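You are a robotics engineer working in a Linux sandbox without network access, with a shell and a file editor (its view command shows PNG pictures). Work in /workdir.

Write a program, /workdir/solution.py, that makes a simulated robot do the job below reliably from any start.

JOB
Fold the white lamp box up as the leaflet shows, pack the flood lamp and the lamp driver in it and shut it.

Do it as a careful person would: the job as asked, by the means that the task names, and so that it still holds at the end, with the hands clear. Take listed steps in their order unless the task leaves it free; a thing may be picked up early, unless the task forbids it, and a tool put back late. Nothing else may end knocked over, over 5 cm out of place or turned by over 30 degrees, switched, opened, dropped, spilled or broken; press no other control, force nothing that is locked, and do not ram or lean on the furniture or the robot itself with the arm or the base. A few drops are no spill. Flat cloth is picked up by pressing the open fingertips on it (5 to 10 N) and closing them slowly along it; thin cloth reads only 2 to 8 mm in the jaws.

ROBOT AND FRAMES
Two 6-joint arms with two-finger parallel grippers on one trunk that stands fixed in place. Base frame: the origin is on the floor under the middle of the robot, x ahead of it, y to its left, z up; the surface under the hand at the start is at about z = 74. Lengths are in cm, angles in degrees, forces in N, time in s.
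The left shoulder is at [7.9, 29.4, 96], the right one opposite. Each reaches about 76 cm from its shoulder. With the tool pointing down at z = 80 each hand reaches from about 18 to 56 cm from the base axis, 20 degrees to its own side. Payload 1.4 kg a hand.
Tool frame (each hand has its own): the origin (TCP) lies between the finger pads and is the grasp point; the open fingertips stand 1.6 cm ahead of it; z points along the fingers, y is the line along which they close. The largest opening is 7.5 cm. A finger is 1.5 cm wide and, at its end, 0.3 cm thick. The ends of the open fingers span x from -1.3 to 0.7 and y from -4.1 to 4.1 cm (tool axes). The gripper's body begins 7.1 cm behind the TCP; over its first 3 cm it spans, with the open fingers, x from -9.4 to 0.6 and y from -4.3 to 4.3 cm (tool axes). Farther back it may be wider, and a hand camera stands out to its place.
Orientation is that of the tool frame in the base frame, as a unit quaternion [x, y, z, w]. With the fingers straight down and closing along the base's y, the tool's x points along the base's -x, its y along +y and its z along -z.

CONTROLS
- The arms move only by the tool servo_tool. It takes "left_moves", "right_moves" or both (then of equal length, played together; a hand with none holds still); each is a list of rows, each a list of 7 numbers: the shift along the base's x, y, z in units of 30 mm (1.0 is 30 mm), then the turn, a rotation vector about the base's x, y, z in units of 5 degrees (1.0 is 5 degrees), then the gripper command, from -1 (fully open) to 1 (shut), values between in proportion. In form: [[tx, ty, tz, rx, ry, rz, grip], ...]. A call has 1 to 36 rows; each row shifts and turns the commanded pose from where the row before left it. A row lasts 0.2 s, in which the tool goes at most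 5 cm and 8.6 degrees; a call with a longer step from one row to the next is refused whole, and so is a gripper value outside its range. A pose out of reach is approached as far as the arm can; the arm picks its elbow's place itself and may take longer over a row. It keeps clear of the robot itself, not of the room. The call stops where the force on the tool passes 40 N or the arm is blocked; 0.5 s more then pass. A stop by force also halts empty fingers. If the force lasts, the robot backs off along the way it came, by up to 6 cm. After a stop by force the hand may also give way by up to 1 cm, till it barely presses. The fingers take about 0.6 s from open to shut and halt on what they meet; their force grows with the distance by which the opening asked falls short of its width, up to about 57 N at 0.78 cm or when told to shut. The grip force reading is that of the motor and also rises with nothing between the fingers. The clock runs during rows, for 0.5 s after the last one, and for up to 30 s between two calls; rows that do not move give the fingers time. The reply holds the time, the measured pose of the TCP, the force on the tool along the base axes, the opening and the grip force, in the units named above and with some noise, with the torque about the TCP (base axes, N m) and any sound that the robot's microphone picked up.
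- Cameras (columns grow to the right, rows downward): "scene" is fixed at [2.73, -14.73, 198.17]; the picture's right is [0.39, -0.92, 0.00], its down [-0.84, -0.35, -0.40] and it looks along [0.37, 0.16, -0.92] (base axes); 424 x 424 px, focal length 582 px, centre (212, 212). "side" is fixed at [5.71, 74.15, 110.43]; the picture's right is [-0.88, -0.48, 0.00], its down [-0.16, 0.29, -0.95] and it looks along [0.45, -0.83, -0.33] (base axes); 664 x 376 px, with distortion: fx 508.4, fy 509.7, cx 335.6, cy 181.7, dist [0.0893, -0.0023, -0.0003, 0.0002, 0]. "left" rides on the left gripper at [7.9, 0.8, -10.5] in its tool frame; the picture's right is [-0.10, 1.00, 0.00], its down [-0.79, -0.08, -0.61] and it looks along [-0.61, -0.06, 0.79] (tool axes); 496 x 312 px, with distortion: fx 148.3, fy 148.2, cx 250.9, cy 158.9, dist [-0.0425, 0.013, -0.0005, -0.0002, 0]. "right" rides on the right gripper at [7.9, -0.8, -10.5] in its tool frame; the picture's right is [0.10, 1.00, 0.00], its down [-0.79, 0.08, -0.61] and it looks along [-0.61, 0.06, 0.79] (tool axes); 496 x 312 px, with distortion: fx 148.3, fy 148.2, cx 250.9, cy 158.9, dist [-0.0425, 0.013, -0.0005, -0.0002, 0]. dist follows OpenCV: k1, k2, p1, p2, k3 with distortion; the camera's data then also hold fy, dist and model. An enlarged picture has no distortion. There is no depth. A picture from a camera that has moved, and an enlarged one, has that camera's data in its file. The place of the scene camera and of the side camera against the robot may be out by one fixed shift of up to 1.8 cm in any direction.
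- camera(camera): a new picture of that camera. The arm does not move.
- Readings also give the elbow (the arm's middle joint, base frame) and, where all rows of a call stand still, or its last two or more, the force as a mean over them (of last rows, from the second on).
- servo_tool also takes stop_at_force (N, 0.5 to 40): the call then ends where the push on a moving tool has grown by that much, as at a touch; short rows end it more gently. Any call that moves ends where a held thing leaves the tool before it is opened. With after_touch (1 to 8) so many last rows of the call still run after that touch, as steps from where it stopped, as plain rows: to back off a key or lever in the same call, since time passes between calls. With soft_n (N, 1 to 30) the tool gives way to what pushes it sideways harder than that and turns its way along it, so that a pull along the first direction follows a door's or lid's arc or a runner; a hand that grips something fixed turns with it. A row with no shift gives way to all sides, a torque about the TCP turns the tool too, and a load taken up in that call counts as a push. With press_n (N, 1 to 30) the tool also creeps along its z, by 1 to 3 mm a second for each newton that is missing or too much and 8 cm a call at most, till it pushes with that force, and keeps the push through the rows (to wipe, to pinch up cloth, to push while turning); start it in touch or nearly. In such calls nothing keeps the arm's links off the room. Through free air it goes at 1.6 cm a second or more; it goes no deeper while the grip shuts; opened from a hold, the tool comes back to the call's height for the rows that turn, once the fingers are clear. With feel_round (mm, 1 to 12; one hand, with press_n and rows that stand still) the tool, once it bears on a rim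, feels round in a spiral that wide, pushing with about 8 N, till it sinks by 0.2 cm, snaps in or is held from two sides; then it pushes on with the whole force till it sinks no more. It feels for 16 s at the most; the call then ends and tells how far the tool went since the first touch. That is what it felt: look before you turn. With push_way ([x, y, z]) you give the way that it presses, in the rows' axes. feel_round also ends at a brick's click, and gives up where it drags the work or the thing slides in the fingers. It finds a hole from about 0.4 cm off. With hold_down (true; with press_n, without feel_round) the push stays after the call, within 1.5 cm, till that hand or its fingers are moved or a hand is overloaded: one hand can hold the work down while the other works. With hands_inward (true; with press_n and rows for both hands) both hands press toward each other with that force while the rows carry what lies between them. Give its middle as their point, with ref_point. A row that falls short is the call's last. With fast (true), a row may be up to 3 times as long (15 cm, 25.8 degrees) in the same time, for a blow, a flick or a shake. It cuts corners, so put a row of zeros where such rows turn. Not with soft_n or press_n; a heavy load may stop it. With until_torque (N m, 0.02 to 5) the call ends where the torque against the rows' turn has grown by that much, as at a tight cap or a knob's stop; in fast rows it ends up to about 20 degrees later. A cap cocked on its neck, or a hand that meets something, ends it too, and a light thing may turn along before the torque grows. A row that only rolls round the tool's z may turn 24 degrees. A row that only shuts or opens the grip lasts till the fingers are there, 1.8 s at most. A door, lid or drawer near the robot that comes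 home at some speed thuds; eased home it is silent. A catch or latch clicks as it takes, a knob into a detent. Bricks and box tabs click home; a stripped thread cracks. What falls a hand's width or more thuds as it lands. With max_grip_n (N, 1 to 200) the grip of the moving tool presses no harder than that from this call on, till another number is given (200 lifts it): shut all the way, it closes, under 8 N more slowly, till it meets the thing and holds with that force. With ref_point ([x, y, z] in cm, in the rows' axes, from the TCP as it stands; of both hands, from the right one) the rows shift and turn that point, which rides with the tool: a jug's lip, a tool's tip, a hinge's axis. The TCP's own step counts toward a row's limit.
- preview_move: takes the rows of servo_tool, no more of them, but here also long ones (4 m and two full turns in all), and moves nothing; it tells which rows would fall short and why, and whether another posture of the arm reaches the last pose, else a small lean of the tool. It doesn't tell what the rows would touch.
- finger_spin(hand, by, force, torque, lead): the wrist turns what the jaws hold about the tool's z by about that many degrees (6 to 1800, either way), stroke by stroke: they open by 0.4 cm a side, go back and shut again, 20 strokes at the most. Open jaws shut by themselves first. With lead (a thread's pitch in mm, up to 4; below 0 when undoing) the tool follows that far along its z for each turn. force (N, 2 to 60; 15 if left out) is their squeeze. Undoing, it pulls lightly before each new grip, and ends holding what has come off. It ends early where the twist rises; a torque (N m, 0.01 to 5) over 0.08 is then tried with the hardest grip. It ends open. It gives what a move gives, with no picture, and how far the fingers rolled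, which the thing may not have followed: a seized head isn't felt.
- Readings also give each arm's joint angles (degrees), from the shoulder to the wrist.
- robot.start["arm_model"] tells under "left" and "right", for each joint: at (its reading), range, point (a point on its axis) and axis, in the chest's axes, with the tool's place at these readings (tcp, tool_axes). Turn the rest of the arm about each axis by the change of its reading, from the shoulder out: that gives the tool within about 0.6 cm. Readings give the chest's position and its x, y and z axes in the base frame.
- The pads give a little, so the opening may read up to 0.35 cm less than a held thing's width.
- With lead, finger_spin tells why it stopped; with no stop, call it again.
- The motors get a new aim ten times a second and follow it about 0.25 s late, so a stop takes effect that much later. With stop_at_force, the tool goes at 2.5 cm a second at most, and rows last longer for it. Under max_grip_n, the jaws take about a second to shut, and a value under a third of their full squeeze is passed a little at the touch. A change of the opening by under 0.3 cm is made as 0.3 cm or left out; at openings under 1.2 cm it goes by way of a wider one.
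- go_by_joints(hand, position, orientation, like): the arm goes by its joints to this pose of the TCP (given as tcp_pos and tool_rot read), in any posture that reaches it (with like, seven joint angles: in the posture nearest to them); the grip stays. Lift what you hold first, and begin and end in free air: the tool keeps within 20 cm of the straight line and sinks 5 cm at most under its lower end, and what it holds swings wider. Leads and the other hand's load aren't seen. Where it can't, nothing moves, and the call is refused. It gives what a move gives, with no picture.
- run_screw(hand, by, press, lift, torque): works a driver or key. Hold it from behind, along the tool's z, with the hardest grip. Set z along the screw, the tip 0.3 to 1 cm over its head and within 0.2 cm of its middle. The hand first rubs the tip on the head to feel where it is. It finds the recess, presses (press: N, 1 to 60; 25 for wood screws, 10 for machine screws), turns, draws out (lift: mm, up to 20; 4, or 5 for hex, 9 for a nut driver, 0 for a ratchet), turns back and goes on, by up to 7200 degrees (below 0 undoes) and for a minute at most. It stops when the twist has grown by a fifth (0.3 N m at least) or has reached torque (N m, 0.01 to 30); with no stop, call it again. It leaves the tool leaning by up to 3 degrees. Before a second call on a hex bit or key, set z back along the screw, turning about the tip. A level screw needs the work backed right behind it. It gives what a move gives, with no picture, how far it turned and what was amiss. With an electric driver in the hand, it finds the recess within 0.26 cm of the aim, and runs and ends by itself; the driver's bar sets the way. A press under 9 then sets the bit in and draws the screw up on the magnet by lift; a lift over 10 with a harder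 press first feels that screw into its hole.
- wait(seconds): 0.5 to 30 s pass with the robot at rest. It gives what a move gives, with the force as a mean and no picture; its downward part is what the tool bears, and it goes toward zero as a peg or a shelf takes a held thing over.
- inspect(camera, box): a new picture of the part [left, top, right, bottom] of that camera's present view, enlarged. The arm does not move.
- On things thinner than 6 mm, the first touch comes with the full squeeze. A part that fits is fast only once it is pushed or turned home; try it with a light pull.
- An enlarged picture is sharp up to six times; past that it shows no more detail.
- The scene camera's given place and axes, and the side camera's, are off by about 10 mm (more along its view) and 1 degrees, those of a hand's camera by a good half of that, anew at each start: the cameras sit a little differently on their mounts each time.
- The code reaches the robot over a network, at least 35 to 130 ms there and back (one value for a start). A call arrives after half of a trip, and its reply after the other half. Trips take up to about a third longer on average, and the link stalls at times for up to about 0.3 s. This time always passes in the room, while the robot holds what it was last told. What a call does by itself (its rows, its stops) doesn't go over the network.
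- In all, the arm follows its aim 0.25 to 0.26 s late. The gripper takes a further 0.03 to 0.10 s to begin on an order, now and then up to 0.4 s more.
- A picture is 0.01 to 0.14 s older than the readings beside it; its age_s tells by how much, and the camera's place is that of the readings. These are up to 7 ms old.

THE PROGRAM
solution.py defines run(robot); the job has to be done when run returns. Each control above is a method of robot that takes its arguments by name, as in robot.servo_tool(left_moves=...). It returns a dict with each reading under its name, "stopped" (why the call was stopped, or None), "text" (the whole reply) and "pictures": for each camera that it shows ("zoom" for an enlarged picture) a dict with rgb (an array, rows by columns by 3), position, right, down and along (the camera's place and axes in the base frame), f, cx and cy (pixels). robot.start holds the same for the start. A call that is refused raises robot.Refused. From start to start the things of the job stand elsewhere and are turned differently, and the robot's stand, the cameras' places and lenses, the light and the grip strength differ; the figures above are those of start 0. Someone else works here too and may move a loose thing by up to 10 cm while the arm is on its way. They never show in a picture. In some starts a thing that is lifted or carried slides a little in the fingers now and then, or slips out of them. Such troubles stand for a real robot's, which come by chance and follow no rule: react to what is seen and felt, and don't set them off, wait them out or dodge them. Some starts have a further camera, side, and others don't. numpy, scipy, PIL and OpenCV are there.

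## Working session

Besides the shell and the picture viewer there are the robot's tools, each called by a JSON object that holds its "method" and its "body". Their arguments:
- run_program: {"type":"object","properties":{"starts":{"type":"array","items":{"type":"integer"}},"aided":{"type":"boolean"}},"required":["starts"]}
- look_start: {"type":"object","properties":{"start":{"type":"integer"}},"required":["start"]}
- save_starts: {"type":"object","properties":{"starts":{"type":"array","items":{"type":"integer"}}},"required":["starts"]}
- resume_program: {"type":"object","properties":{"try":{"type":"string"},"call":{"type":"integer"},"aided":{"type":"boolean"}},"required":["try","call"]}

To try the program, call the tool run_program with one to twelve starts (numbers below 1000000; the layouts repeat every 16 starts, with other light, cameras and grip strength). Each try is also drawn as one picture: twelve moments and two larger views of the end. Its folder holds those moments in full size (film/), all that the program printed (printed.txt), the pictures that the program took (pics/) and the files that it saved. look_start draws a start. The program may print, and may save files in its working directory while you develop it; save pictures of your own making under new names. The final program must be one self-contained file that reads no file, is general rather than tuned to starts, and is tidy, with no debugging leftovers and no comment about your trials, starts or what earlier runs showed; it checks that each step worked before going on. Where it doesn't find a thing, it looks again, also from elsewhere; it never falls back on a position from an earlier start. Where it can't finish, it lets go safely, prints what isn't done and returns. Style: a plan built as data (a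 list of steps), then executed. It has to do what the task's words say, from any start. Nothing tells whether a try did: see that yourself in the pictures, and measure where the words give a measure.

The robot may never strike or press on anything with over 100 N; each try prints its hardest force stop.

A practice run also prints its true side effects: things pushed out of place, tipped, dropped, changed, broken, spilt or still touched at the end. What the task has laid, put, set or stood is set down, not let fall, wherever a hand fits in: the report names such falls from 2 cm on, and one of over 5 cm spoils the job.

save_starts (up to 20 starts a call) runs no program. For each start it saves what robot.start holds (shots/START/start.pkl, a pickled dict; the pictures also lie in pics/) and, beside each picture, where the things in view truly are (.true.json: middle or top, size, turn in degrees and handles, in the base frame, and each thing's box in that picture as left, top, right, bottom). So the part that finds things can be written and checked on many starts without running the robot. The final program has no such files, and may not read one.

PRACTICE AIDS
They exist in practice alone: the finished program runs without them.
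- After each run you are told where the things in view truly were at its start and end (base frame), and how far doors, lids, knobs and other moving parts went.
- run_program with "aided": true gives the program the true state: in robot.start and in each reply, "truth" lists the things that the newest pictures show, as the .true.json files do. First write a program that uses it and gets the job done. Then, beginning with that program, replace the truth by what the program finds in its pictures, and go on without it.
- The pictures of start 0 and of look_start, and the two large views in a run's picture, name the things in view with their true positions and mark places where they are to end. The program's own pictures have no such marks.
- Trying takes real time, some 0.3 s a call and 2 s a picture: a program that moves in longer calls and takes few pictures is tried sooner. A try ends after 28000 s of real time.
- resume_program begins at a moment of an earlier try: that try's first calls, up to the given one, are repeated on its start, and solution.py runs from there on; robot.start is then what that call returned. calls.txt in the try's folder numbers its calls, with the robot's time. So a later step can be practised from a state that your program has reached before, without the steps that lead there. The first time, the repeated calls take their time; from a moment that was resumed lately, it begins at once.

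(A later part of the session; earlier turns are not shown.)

```bash
cd /workdir; cat src/f_job.py src/g_fold.py; cat dev/tools.py dev/e22.py
```

```text
class Table:
    """What the pictures have shown of the table: where it is bare, and where its near edge runs."""

    def __init__(self, views, blank):
        self.grid = table_grid(1.0)
        bare = np.zeros(self.grid.shape[:2], bool)
        for view in views:
            bare |= view.read(view.card(), view.project(self.grid)) < -0.9
        bare = cv2.medianBlur(np.uint8(bare), 3)
        self.edge = float(np.percentile(np.argmax(bare[:, 26:106], axis=0), 30))
        self.bare = cv2.morphologyEx(bare | self.covered([blank], 1.0), cv2.MORPH_CLOSE, np.ones((11, 11)))
        self.bare[self.grid[..., 0] < self.edge] = 0
        self.room = cv2.distanceTransform(self.bare, cv2.DIST_L2, 5)
        ahead = self.bare | (self.grid[..., 0] < self.edge + 8) | (np.abs(self.grid[..., 1]) > 40)
        self.room_ahead = cv2.distanceTransform(np.uint8(ahead), cv2.DIST_L2, 5)

    def cells(self, points):
        return (np.asarray(points)[..., 1::-1] - self.grid[0, 0, 1::-1]).astype(np.float32)

    def covered(self, frames, margin):
        """The cells that the flat blank covers, or nearly, in any of these places."""
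        outside = np.ones(self.grid.shape[:2], np.uint8)
        for frame in frames:
            for panel in PANELS.values():
                cv2.fillPoly(outside, [np.int32(self.cells(frame.to_base(np.c_[panel[3], np.zeros(len(panel[3]))])).round())], 0)
        return np.uint8(cv2.distanceTransform(outside, cv2.DIST_L2, 5) <= margin)

    def read(self, image, points):
        return View.read(image, self.cells(np.reshape(points, (-1, 3))) + 0.5).min()

    def clearance(self, frame):
        return self.read(self.room_ahead, frame.to_base(OUTLINE))

    def has_room(self, pose):
        """Whether the fingertips are over bare table, and the hand clear of what stands behind."""
        return self.read(self.room, pose.tip) > 2.5 and self.read(self.room_ahead, pose.tip + pose.axes @ vec(-9.8, 0, -5.9)) > 1

    def backed_off(self, frame, clearance):
        """The frame, drawn toward the robot till the flat blank is that far from whatever stands behind it."""
        for back in np.arange(0, 20, 0.25):
            drawn = Frame(frame.x - back, frame.y, frame.yaw)
            if self.clearance(drawn) >= clearance:
                return drawn
        return frame

    def route(self, start, goal):
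        """Places of the blank on its way to the goal."""
        first, last, spin = start.to_base(MIDDLE), goal.to_base(MIDDLE), wrap(goal.yaw - start.yaw)
        count = int(max(abs(spin) / 5, np.linalg.norm(last - first) / 2)) + 1
        route = [start]
        for k in range(1, count + 1):
            yaw = start.yaw + spin * k / count
            frame = Frame(*(first + (last - first) * k / count - turn(z=yaw) @ MIDDLE)[:2], yaw)
            route.append(self.backed_off(frame, min(2.5, self.clearance(start) + 0.5 * k)))
        return route


BASE = Frame()
EDGE_PAIRS = [(x, 0, yaw, half) for x, half in ((7.6, 12.93), (-7.6, 12.93), (17.4, 12.98), (3, 21.15), (-3, 21.15)) for yaw in (0, 180)] \
    + [(7.79, y, yaw, 19.06) for y in (3.4, -3.4) for yaw in (90, -90)]
EDGE_POSTURES = [(yaw, ahead, -4) for ahead in (0, -15, 15, -30) for yaw in (0, -30, 30)]
FINGER_HALF = 0.3


class Job:
    """The robot's skills and what it knows of the box."""

    def __init__(self, robot):
        self.robot, self.arms = robot, Arms(robot)
        self.eyes = Eyes(robot, self.arms)
        self.box, self.table, self.items = None, None, {}

    def go(self, ways, frame=None, **pace):
        """Moves the hands through poses, given as such or as the arguments of Frame.pose."""
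        frame = frame or self.box
        return self.arms.move({side: [pose if isinstance(pose, Pose) else frame.pose(side, *pose) for pose in way]
                               for side, way in ways.items()}, **pace)

    def both(self, way, frame=None, **pace):
        return self.go({side: way for side in NAME}, frame, **pace)

    def survey(self):
        self.both([(32, 17, 20, 0, -5, 5, WIDEST)], BASE, step=4.5)
        views = [self.eyes.look(side) for side in NAME]
        blank = self.eyes.find_blank(views)
        middle = blank.to_base(MIDDLE)
        spot = Frame(np.clip(middle[0], 30, 40), np.clip(middle[1], -9, 9))
        for pose in ((-1, 13, 13, -50, 0, 22), (0, 13, 13, 20, -12, 35), (2, 16, 14, 0, -32, 5)):
            self.both([(*pose, WIDEST)], spot, step=4.5)
            views += [self.eyes.look(side) for side in NAME]
        self.box = self.eyes.find_blank(views[2:], blank)
        for view in views:
            self.eyes.place(view)
        self.table, self.views = Table(views, self.box), views
        for view in views:
            for name, item in find_items(view).items():
                if name not in self.items or item.misfit < self.items[name].misfit:
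                    self.items[name] = item

    def plan_stroke(self, route):
        """Two opposite edges by which the hands can take the flat blank farthest along the route."""
        def reach(side, frames, half, posture):
            poses = (frame.pose(side, 0, half + 1, 0, *posture) for frame in frames)
            return next((k for k, (frame, pose) in enumerate(zip(frames, poses))
                         if abs(wrap(frame.yaw)) > 68 or not (self.table.has_room(pose) and self.arms[side].allows(pose))), len(frames))
        plans = []
        for x, y, yaw, half in EDGE_PAIRS:
            frames = [frame.moved(x, y, yaw) for frame in route]
            postures = {side: max(EDGE_POSTURES, key=lambda posture: reach(side, frames, half, posture)) for side in NAME}
            plans.append((frames[:min(reach(side, frames, half, postures[side]) for side in NAME)], half + FINGER_HALF, postures))
        return max(plans, key=lambda plan: len(plan[0]))

    def stroke(self, frames, half, postures):
        """Two fingertips slide on the table with the blank between them."""
        def poses(frame, *way):
            return {side: [frame.pose(side, 0, half + away, z, *postures[side], 0, (0, -squeeze, -press))
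                           for away, z, squeeze, press in way] for side in NAME}
        self.go(poses(frames[0], (1.2, 7, 0, 0), (1.2, 1, 0, 0)))
        self.go(poses(frames[0], (1.2, 0, 0, 0), (1.2, 0, 0, 5), (0, 0, 5, 5)), step=0.45)
        ways = {}
        for side in NAME:
            way = [poses(frame, (0, 0, 4, 5))[side][0] for frame in frames]
            pulls = np.gradient([pose.tip for pose in way], axis=0)
            pulls *= 3 / np.maximum(np.linalg.norm(pulls, axis=1, keepdims=True), 0.3)
            ways[side] = [pose._replace(push=pose.push + pull) for pose, pull in zip(way, pulls)] + [way[-1]]
        self.go(ways, step=1.0)
        self.go(poses(frames[-1], (0, 0, -3, 5), (0.5, 0, -2, 0), (1.5, 1, 0, 0), (2, 6, 0, 0)))

    def look_at_blank(self, guess):
        spot = Frame(*guess.to_base(MIDDLE)[:2])
        spot = Frame(np.clip(spot.x, 30, 40), np.clip(spot.y, -9, 9))
        self.both([(1, 13, 12, 0, -8, 15, WIDEST)], spot, step=4.5)
        self.box = self.eyes.find_blank([self.eyes.look(side) for side in NAME], guess)

    def blank_goal(self):
        """Crosswise before the robot, turned the shorter way."""
        side = LEFT if wrap(self.box.yaw) > 0 else RIGHT
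        return self.table.backed_off(Frame(max(34, self.table.edge + 12), -4 * side, 88 * side), 2.5)

    def work_place(self):
        """Where the box stands once its front and back are up."""
        return Frame(max(38, self.table.edge + 11), 0, 0)

    def place_blank(self, goal):
        for _ in range(5):
            if abs(wrap(goal.yaw - self.box.yaw)) < 8 and abs(goal.x - self.box.x) < 2.5 and abs(goal.y - self.box.y) < 3.5:
                return
            route = self.table.route(self.box, goal)
            frames, half, postures = self.plan_stroke(route)
            self.stroke(frames, half, postures)
            self.look_at_blank(route[len(frames) - 1])

    def stand_by(self, side):
        """A pose up and out of the way."""
        return BASE.pose(side, 32, 24, 16, gap=self.arms[side].aim.gap)

    def grasps(self, side, item, lean=-25):
        """The frames from which this hand can take the item across a width that fits, the handiest first."""
        frames = [(item.frame.moved(0, 0, yaw), item.size[1 - yaw // 90 % 2]) for yaw in (0, 90, 180, 270)]
        return sorted([(frame, width) for frame, width in frames if width < 6 and all(
            self.arms[side].allows(frame.pose(side, 0, 0, z, 0, lean)) for z in (0, 9))], key=lambda grasp: abs(wrap(grasp[0].yaw + 25 * side)))

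    def look_closely(self, side, name):
        view = self.eyes.look(side)
        middle = view.project(self.items[name].frame.to_base([0, 0, 1]))
        left, top = np.clip(middle - [80, 50], 0, [336, 212]).astype(int).tolist()
        item = find_items(self.eyes.look(side, [left, top, left + 160, top + 100])).get(name) or find_items(view).get(name)
        if item:
            self.items[name] = item
        return item

    def pick(self, side, name):
        frame, width = self.grasps(side, self.items[name])[0]
        self.go({side: [(0, 0, 9, 0, -25, 0, WIDEST)], -side: [self.stand_by(-side)]}, frame, step=4.5)
        self.look_closely(side, name)
        frame, width = self.grasps(side, self.items[name])[0]
        self.go({side: [(0, 0, 4, 0, -25, 0, WIDEST)]}, frame)
        self.go({side: [(0, 0, 0.8, 0, -25, 0, WIDEST)] + [(0, 0, 0.8, 0, -25, 0, gap) for gap in (width + 1, width, width - 1, width - 1)]}, frame, step=1.0)
        self.go({side: [(0, 0, 2.5, 0, -25, 0, width - 1)]}, frame, step=1.0)
        return width

    def park(self, goal):
        """Sets the lamp and the driver aside where the blank would sweep over them."""
        grid = self.table.grid
        busy = self.table.covered(self.table.route(self.box, goal), 6.5) | (np.hypot(grid[..., 0] - goal.x, grid[..., 1]) < 30)
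        for name, item in list(self.items.items()):
            if not self.table.read(np.float32(busy), item.frame.origin):
                continue
            side = LEFT if item.frame.y > 0 else RIGHT
            spots = grid[(busy == 0) & (self.table.room > 6) & (grid[..., 0] > 31) & (grid[..., 0] < 52)]
            spot = Frame(*min(spots, key=lambda point: np.linalg.norm(point[:2] - [40, 33 * side]))[:2])
            width = self.pick(side, name)
            self.go({side: [(0, 0, 2.5, 0, -25, 0, width - 1)]}, spot)
            self.go({side: [(0, 0, 0.7, 0, -25, 0, gap) for gap in (width - 1, width - 1, width + 1, WIDEST, WIDEST)]}, spot, step=0.5)
            self.go({side: [(0, 0, 9, 0, -25, 0, WIDEST)]}, spot)
            self.items[name] = item._replace(frame=spot)
def between(first, last, spacing=15):
    return np.linspace(first, last, int(abs(last - first) / spacing) + 2)


def outside(angle, radius):
    """Where a fingertip touches the outside of a panel folded by this angle: across from its crease, and above."""
    return radius * cos(angle) + FINGER_HALF * sin(angle), radius * sin(angle) - FINGER_HALF * cos(angle)


def press_down(job, side, frame, x, y, ahead, out, other):
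    """One hand comes down on the card and keeps it pressed on the table, while the other goes to its own start."""
    job.go({side: [(x, y, 9, 0, ahead, out), (x, y, 1, 0, ahead, out)], -side: [other]}, frame)
    job.go({side: [(x, y, CARD, 0, ahead, out, 0, (0, 0, -force)) for force in (0, 15)]}, frame, step=0.45)


def flick(job, side, frame, x, edge, radius):
    """A fingertip pushes against a flat panel's cut edge and carries it up by friction."""
    def pose(y, z, push=0, press=0):
        return x, y, z, 0, 0, -5, 0, (0, -push, -press)
    y = edge + FINGER_HALF
    job.go({side: [pose(y + 1, 5), pose(y + 1, 1)]}, frame)
    job.go({side: [pose(y + 1, 0), pose(y + 1, 0, 0, 5), pose(y, 0, 10, 5)]}, frame, step=0.45)
    z = frame.from_base(job.arms[side].pose().tip)[2]
    way = [pose(y, z, 10, press) for press in (3.5, 2, 0.5, -1)]
    way += [pose(y + radius * (cos(angle) - 1), z + radius * sin(angle), push) for angle, push in ((10, 10), (20, 10), (30, 10), (45, 9), (62, 5))]
    job.go({side: way + [pose(y - 0.85 * radius, 0.8 * radius, 1)]}, frame, step=2)
    job.go({side: [pose(y - 0.5 * radius, 0.95 * radius), (x, y + 2, 5, 0, 0, 30)]}, frame)


def hoist(job, side, frame, x, ahead, crease, edge, angle):
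    """Pinches the raised end of a row of panels, swings the row up about its first crease, drawn taut, and lets it back."""
    def pose(at, pull, gap=0.0, beyond=0.0):
        radius = edge - crease - 1.8 + beyond
        return (x, crease + radius * cos(at), radius * sin(at), 0, ahead * min(at / 50, 1), np.interp(at, (10, 100), (45, 0)), gap,
                (0, pull * cos(at), pull * sin(at)))
    job.go({side: [(x, edge + 0.6, 5.1, 0, 0, 45, 4), (x, edge - 2.2, 2.3, 0, 0, 45, 4)]}, frame, step=2)
    job.go({side: [(x, edge - 2.2, 2.3, 0, 0, 45, gap) for gap in (3, 2, 1, 0, 0, 0)]}, frame)
    job.go({side: [pose(at, 5) for at in between(20, angle, 10)] + [pose(angle, 5)] + [pose(at, 3) for at in between(angle, 55, 20)]}, frame, step=2.5)
    job.go({side: [pose(55, 0, 3)] * 3 + [pose(55, 0, 3, 4)]}, frame)


def crosswise(job):
    """The side on which the lid lies, and a frame with the left hand's +y or the right hand's -y toward its end of the blank."""
    side = LEFT if wrap(job.box.yaw) > 0 else RIGHT
    return side, job.box.moved(0, 0, -90 * side)


def wall_arc(x, first, last, force, leans):
    """A fingertip on the outside of the front or back wall takes it from one angle to another."""
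    way = []
    for angle in between(first, last):
        across, z = outside(angle, 4.2)
        slant = np.interp(angle, (0, 90, 120), (150, 60, 30))
        way.append((x, HALF_WIDTH + across, z, 0, 0, np.interp(angle, (40, 90, 130), leans), 0, (0, -force * sin(slant), -force * cos(slant))))
    return way


def lift_back(job):
    side, frame = crosswise(job)
    press_down(job, -side, frame, 0, -1.5, 0, 32, (0, 29, 9))
    for _ in range(5):
        if job.angles['tuck'] + job.angles['lid'] + job.angles['back'] > 15:
            break
        flick(job, side, frame, 0, 26.85, 5.6)
        job.see()
    hoist(job, side, frame, 0, -20, HALF_WIDTH, 26.85, 106)
    job.go({-side: [(0, -1.5, 1, 0, 0, 32), (0, 8, 9, 0, 0, 25)]}, frame)
    job.see()


def fold_front_and_back(job):
    lid_side, frame = crosswise(job)
    side = -lid_side
    job.go({lid_side: [(0, 12, 23, 0, -20, 30), (0, 3, 19, 0, -15, 20)], side: [(2.5, 15, 9)]}, frame)
    press_down(job, lid_side, frame, 0.5, 1.5, 0, 20, (2.5, 15, 9))
    for _ in range(5):
        if job.angles['front'] > 20:
            break
        flick(job, side, frame, 2.5, 11.27, HEIGHT)
        job.see()
    leans = (50, 35, 45)
    job.go({side: [(0, 13, 3, 0, 0, 45)] + wall_arc(0, 12, 90, 1, leans) + wall_arc(0, 100, 145, 4, leans)}, frame, step=2)
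    across, z = outside(152, 4.2)
    job.go({side: [(0, HALF_WIDTH + across, z, 0, 0, out, 0, (0, 0, -force)) for out, force in ((45, 8), (58, 14))]}, frame, step=0.6)
    job.go({lid_side: [(0.5, 1.5, 1, 0, 0, 20), (0, 3, 12, 0, -10, 20), (0, 8, 22, 0, -20, 35), (0, 22, 23, 0, -15, 45), (0, 27, 14, 0, 0, 45), (0, 23, 5, 0, 0, 55), (0, 13, 3, 0, 0, 55)]}, frame)
    leans = (55, 42, 30)
    job.go({lid_side: wall_arc(0, 40, 90, 1, leans) + wall_arc(0, 100, 138, 4, leans)}, frame, step=1.5)
    job.go({side: [(0, HALF_WIDTH + across, z, 0, 0, 58)] + wall_arc(0, 140, 70, 0, (65, 65, 62)) + [(0, 14, 4, 0, 0, 60), (0, 22, 10, 0, 0, 30)]}, frame, step=2)
    job.go({lid_side: wall_arc(0, 145, 160, 6, leans)}, frame, step=0.6)
    job.robot.wait(seconds=8)
    job.go({lid_side: wall_arc(0, 150, 70, 0, leans) + [(0, 15, 5, 0, 0, 45), (0, 22, 12, 0, 0, 10)]}, frame, step=1.5)
    job.see()


def turn_box(job):
    """The hand on the lid's side takes the front wall and turns the box till the lid is away from the robot."""
    side, frame = crosswise(job)
    start, goal = job.box, job.work_place()

    def pose(box, z, gap):
        return box.pose(side, -HALF_WIDTH - 0.2, 2.8, z, -90, 0, 22, gap)
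    job.go({side: [(-4, 20, 25, 0, -25, 15), (-5, -2, 25, 0, -25, 0, 6), pose(start, 13, 6), pose(start, 8, 6)], -side: [job.stand_by(-side)]}, frame)
    job.go({side: [pose(start, 4, gap) for gap in (6, 4, 2, 1, 0, 0)]}, step=1.5)
    route = [Frame(*(start.origin + (goal.origin - start.origin) * share)[:2], wrap(start.yaw) * (1 - share)) for share in np.linspace(0, 1, 10)]
    job.go({side: [pose(box, 4, 0) for box in route] + [pose(goal, 4, gap) for gap in (0, 2, 4, 4)] + [pose(goal, 9, 4)]}, step=2, swing=5)
    job.go({side: [(-6, 16, 13, -30, -10, 15)]}, goal)
    job.box = goal
    job.see()


EAR_POSTURES = {'back': ((25, 12, 45), (20, -12, 55), (25, -44, 40), (22, -48, 33)),
                'front': ((66, -20, 33), (65, -12, 32), (64, -5, 31), (62, 5, 30))}
EAR_OVERFOLD = {'back': 158, 'front': 148}
WALL_SIGN = {'back': 1, 'front': -1}
FLOOR_HOLD = (0, -22, 17)
ROW = ('outer', 'top', 'inner')


def hold_floor(job, side):
    """A fingertip pins the floor, and the finger keeps the front wall from leaning in."""
    job.go({side: [(-3.5, 5.5, 12, *FLOOR_HOLD), (-2.6, 4.5, 6, *FLOOR_HOLD), (-2.2, 3.6, 1, *FLOOR_HOLD)], -side: [(-3, 22, 13, 0, -25, 15)]})
    job.go({side: [(-2.2, 3.4, CARD, *FLOOR_HOLD, 0, (0, 0, -force)) for force in (0, 15)]}, step=0.45)
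    job.see()


def leave_floor(job, side):
    job.go({side: [(-2.2, 3.4, 1, *FLOOR_HOLD), (-2.6, 4.5, 6, *FLOOR_HOLD), (-3.5, 5.5, 15, *FLOOR_HOLD), (-3, 21, 16, 0, -25, 25)]})


def fold_ear(job, side, wall):
    """A fingertip takes an ear far round its upright crease, and lets it spring back."""
    name, sign = f'{NAME[side]} {wall} ear', WALL_SIGN[wall]

    def pose(angle, force=0.0, radius=3.2, off=0.0):
        angles = {**job.angles, f'left {wall} ear': angle, wall: np.interp(angle, (90, 150), (job.angles[wall], min(job.angles[wall], 72)))}
        tip = on_panel(angles, f'left {wall} ear', (sign * (HALF_WIDTH + 2.5), EAR_HINGE + radius, -0.35 - off))
        posture = [np.interp(angle, (0, 45, 90, 150), values) for values in zip(*EAR_POSTURES[wall])]
        return (*tip, *posture, 0, (-sign * force * cos(angle), -force * sin(angle), 0))
    start = min(job.angles[name], 90)
    entry = pose(start, 0, 7, 1.5)
    job.go({side: [(entry[0], max(entry[1], 16), 9, *entry[3:]), entry, pose(start, 0, 3.2, 1.2)]})
    last = EAR_OVERFOLD[wall]
    job.go({side: [pose(angle, np.interp(angle, (0, 150), (1, 2.5))) for angle in between(start, last)] + [pose(last, 2.5)] * 14}, step=1.2)
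    job.go({side: [pose(angle) for angle in between(last - 8, 70, 20)] + [(pose(70)[0], 15, 6, *pose(70)[3:])]}, step=2)
    job.see()


def right_front(job, side):
    """Pushes the front wall upright, from outside, near its end."""
    posture = (66, -25, 40)

    def pose(angle, y, force=0.0):
        across, z = outside(angle, 3.6)
        return -HALF_WIDTH - across - 0.3, y, z, *posture, 0, (force, 0, 0)
    start = job.angles['front'] - 22
    job.go({side: [(-9, 20, 10, *posture), pose(start, 13), pose(start, 6.8)]})
    job.go({side: [pose(angle, 6.8, 1.5) for angle in between(start, 95)] + [pose(95, 6.8, 1.5)] * 3}, step=1)
    job.go({side: [pose(60, 6.8), pose(60, 13), (-7, 20, 12, 30, -25, 30)]}, step=2.5)
    job.see()


def right_back(job, side):
    """Pushes the back wall upright by the lid's wing."""
    def pose(angle, y):
        return HALF_WIDTH + 11 * cos(angle) + 0.7, y, 11 * sin(angle), 0, -15, 50
    start = job.angles['back'] + min(job.angles['lid'], 0) - 12
    job.go({side: [(3, 21, 13, 0, -15, 45), pose(start, 17), pose(start, 9.6)]})
    job.go({side: [pose(angle, 9.6) for angle in between(start, 104)] + [pose(104, 9.6)] * 2}, step=1.2)
    job.go({side: [pose(78, 9.6), pose(78, 17), (3, 21, 11, 0, -15, 45)]}, step=2.5)
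    job.see()


def jaws(upper, gap, out, push=(0, 0)):
    """The pose of a hand, leaning out, whose upper fingertip is at upper, given as (y, z)."""
    return -0.8, upper[0] + gap / 2 * cos(out), upper[1] - gap / 2 * sin(out), 0, -26, out, gap, (0, *push)


def raise_side(job, side):
    """Lifts the row of side panels off the table and takes the outer wall upright."""
    for _ in range(5):
        if job.angles[f'{NAME[side]} inner'] > 22:
            break
        flick(job, side, job.box, -2.5, 21.15, 5.9)
        job.see()
    hoist(job, side, job.box, -2.5, -25, HALF_LENGTH, 21.15, 90)
    job.go({side: [(-1, 21, 11, 30, -25, 20, 4)]})
    job.see()


def crease_top(job, side):
    """One fingertip holds the outer wall upright, while the other presses its narrow top down flat."""
    def pose(y, z, push=0.0, press=0.0, yaw=72):
        return -0.5, y, z, yaw, -25, 3, 4, (0, -push, -press)
    job.go({side: [pose(20, 7), pose(17, 5.4), pose(13, 5.6), pose(10.5, 6.4), pose(8.65, 6.5, 1.5)]}, step=1.5)
    job.go({side: [pose(8.65, 5.8, 1.5), pose(8.65, 5.7, 2, 10), pose(8.6, 5.5, 6, 14, 58)]}, step=0.4, swing=3)
    job.robot.wait(seconds=2)
    job.go({side: [pose(8.6, 5.5, 0, 6, 58), pose(8.8, 6.8, 0, 0, 58), pose(12, 7, 0, 0, 50), pose(17, 8, 0, 0, 20)]}, step=1.2)
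    job.see()


def roll_side(job, side):
    """The lower fingertip backs the outer wall, while the upper one rolls the inner wall down over the ears."""
    job.go({side: [jaws(*stage) for stage in (((12, 9.5), 7, 48), ((7.5, 9.3), 7, 48), ((5.2, 9.2), 6.6, 48), ((4.8, 8), 5.7, 47))]}, step=1.5)
    job.go({side: [jaws(*stage) for stage in (
        ((4.9, 6.6), 5, 42), ((5, 5.3), 4.3, 34), ((5.3, 4.2), 3.6, 22), ((5.8, 3.3), 2.9, 12), ((6.4, 2.8), 2.3, 4), ((7.2, 2.6), 1.5, 0))]}, step=0.6, swing=4)
    job.go({side: [jaws((8.3, 2.6), 0, 0)] * 3})
    job.see()


def leave_wall(job, side):
    job.go({side: [(-0.8, 8.35, 2.6, 0, -26, 0, 3)] * 3 + [(-3, 8.35, 9, 0, -25, 0, 3), (-3, 18, 11, 0, -25, 15)]}, step=2)
    job.see()
import os, pickle, re, time
np.set_printoptions(precision=1, suppress=True, linewidth=220)
START = int(re.findall(r'start(\d+)', os.getcwd())[-1]) if 'start' in os.getcwd() else 0
def short(n): return ''.join(w[0] for w in n.split()) if ' ' in n else n
TRUE = {'front wall': 'front', 'back wall': 'back', 'lid': 'lid', 'tuck flap': 'tuck'}
for _n in NAME.values(): TRUE.update({f'{_n} {a}': f'{_n} {b}' for a, b in (('front ear',) * 2, ('back ear',) * 2, ('lid wing', 'wing'), ('outer wall', 'outer'), ('wall top', 'top'), ('inner wall', 'inner'))})
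class Spy:
    """passes calls on, keeps the truth and a log"""
    def __init__(s, robot):
        s.r, s.start, s.Refused, s.T, s.log, s.n = robot, robot.start, robot.Refused, {}, open('log.txt', 'w'), 0; s.note(robot.start); s.clock = 0
    def note(s, r):
        t = r.get('truth') or []
        for x in (t['things'] if isinstance(t, dict) else t): s.T[x['name']] = x
        s.clock = r.get('clock', getattr(s, 'clock', 0))
    def __getattr__(s, name):
        def call(**k):
            r = getattr(s.r, name)(**k); s.note(r); s.n += 1
            odd = [l for l in r['text'].split('\n') if l and not l.startswith(('left_', 'right_', 'chest', 'clock', 'stops so far', 'truth')) and 'joints allow' not in l]
            if name in ('servo_tool', 'wait') and (odd or r['stopped']): s.say('  TEXT', (' | '.join(odd) or r['stopped'])[:230])
            return r
        return call
    def say(s, *a): print(f'{s.n}:{s.clock:.0f}s', *a, file=s.log, flush=True)
    def box(s):
        b = s.T.get('white lamp box'); return b and Frame(*b['centre'][:2], wrap(b['yaw'] + 90))
    def angles(s): return {v: s.T['white lamp box ' + k]['now'] for k, v in TRUE.items() if 'white lamp box ' + k in s.T}
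    def state(s):
        b = s.box(); return '' if not b else f"box {b.x:.1f} {b.y:.1f} {b.yaw:.0f} t{s.T['white lamp box']['tilt']} " + ' '.join(f'{short(k)}={v:.0f}' for k, v in s.angles().items() if abs(v) > .9)
def fr(f): return 'None' if f is None else f'({f.x:.1f},{f.y:.1f},{f.yaw:.1f})'
def watch(job):
    """log every move"""
    move = job.arms.move
    def logged(ways, **k):
        ok = move(ways, **k); F = job.box or BASE
        job.robot.say(' ', *[f"{NAME[s][0]}{F.from_base(job.arms[s].pose().tip)}e{job.arms[s].pose().tip - job.arms[s].aim.tip}F{job.arms[s].force.round().astype(int)}" for s in ways], job.robot.state()); return ok
    job.arms.move = logged
def keep(view, tag, job):
    d = {k: v for k, v in vars(view).items() if k in ('place', 'axes', 'focal', 'centre', 'lens', 'side', 'joints')}
    pickle.dump(dict(view=d, rgb=view.rgb.astype(np.uint8), clear=view.clear.astype(np.uint8), truth=dict(job.robot.T), box=job.box and (job.box.x, job.box.y, job.box.yaw), angles=dict(getattr(job, 'angles', {}))), open(f'v_{job.robot.n:03d}_{tag}.pkl', 'wb'))
def prepare(robot):
    robot = Spy(robot); job = Job(robot); watch(job); job.survey(); say = robot.say
    say('blank', fr(job.box), 'true', fr(robot.box()), 'edge', job.table.edge, len(job.eyes.sightings), {short(n): (fr(i.frame), robot.T.get(n, {}).get('centre')) for n, i in job.items.items()})
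    goal = job.blank_goal(); say('goal', fr(goal)); job.park(goal); say('parked', [robot.T.get(n, {}).get('centre') for n in SIZE])
    job.place_blank(goal); say('blank', fr(job.box), 'true', fr(robot.box()), len(job.eyes.sightings)); checkpoint(job, 'placed'); return robot, job

class _P(pickle.Pickler):
    def persistent_id(s, o):
        if isinstance(o, Spy): return 'robot'
        if isinstance(o, type) and globals().get(o.__name__) is o and o.__module__ == __name__: return o.__name__
        if isinstance(o, View) or type(o).__name__ == 'function' and o.__name__ == 'logged': return 'none'
def checkpoint(job, tag=''):
    with open(f'cp_{job.robot.n}.pkl', 'wb') as f:
        reading, job.arms.reading = job.arms.reading, None; _P(f).dump((job, job.robot.n, job.robot.T)); job.arms.reading = reading
    job.robot.say('CP', tag, job.robot.state())
def restore(robot, path):
    robot = Spy(robot)
    class U(pickle.Unpickler):
        def persistent_load(s, k): return robot if k == 'robot' else None if k == 'none' else globals()[k]
    job, robot.n, T = U(open('/workdir/runs/' + path + '.pkl', 'rb')).load(); robot.T = {**T, **robot.T}; vars(job.arms).pop('move', None); watch(job); return robot, job
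PICS = False
def true_see(job, *a, **k):
    """stands in for the tracker"""
    r = job.robot
    job.box, job.angles = r.box() or job.box, {**getattr(job, 'angles', {}), **r.angles()}
    if PICS:
        for side in NAME: keep(job.eyes.look(side), NAME[side], job)
    r.say('SEE', r.state())
Job.true_see = true_see
Job.see = true_see
def run(robot):
    robot, g = restore(robot, '028_start0/cp_102'); g.see(); say = robot.say; side = -1; job = g
    g.go({1: [(-2.2, 1.8, 1.5, *FLOOR_HOLD), (-2.2, 3.4, 1, *FLOOR_HOLD)]}); g.go({1: [(-2.2, 3.4, CARD, *FLOOR_HOLD, 0, (0, 0, -force)) for force in (0, 15)]}, step=0.45)
    raise_side(g, -1); checkpoint(g, 'raised'); crease_top(g, -1); checkpoint(g, 'top')
    job.go({side: [jaws(*stage) for stage in (((12, 9.5), 7, 48), ((7.5, 9.3), 7, 48), ((5.2, 9.2), 6.6, 48), ((4.8, 8), 5.7, 47))]}, step=1.5)
    job.go({side: [jaws(*stage) for stage in (((4.9, 6.6), 5, 42), ((5, 5.3), 4.3, 34), ((5.3, 4.2), 3.6, 22))]}, step=0.6, swing=4)
    for stage in (((5.8, 3.3), 2.9, 12), ((6.4, 2.8), 2.3, 4), ((7.0, 2.6), 1.7, 0), ((7.4, 2.6), 1.3, 0), ((7.7, 2.6), 1, 0), ((8, 2.6), .7, 0), ((8.3, 2.6), 0, 0)):
        job.go({side: [jaws(*stage)] * 2}, step=0.6, swing=4); say('   gap', g.arms[-1].gap, g.arms.reading['right_finger_force'])
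        if stage[1] == 2.3: checkpoint(g, 'straddled')
    checkpoint(g, 'pinched'); leave_wall(g, -1)
```

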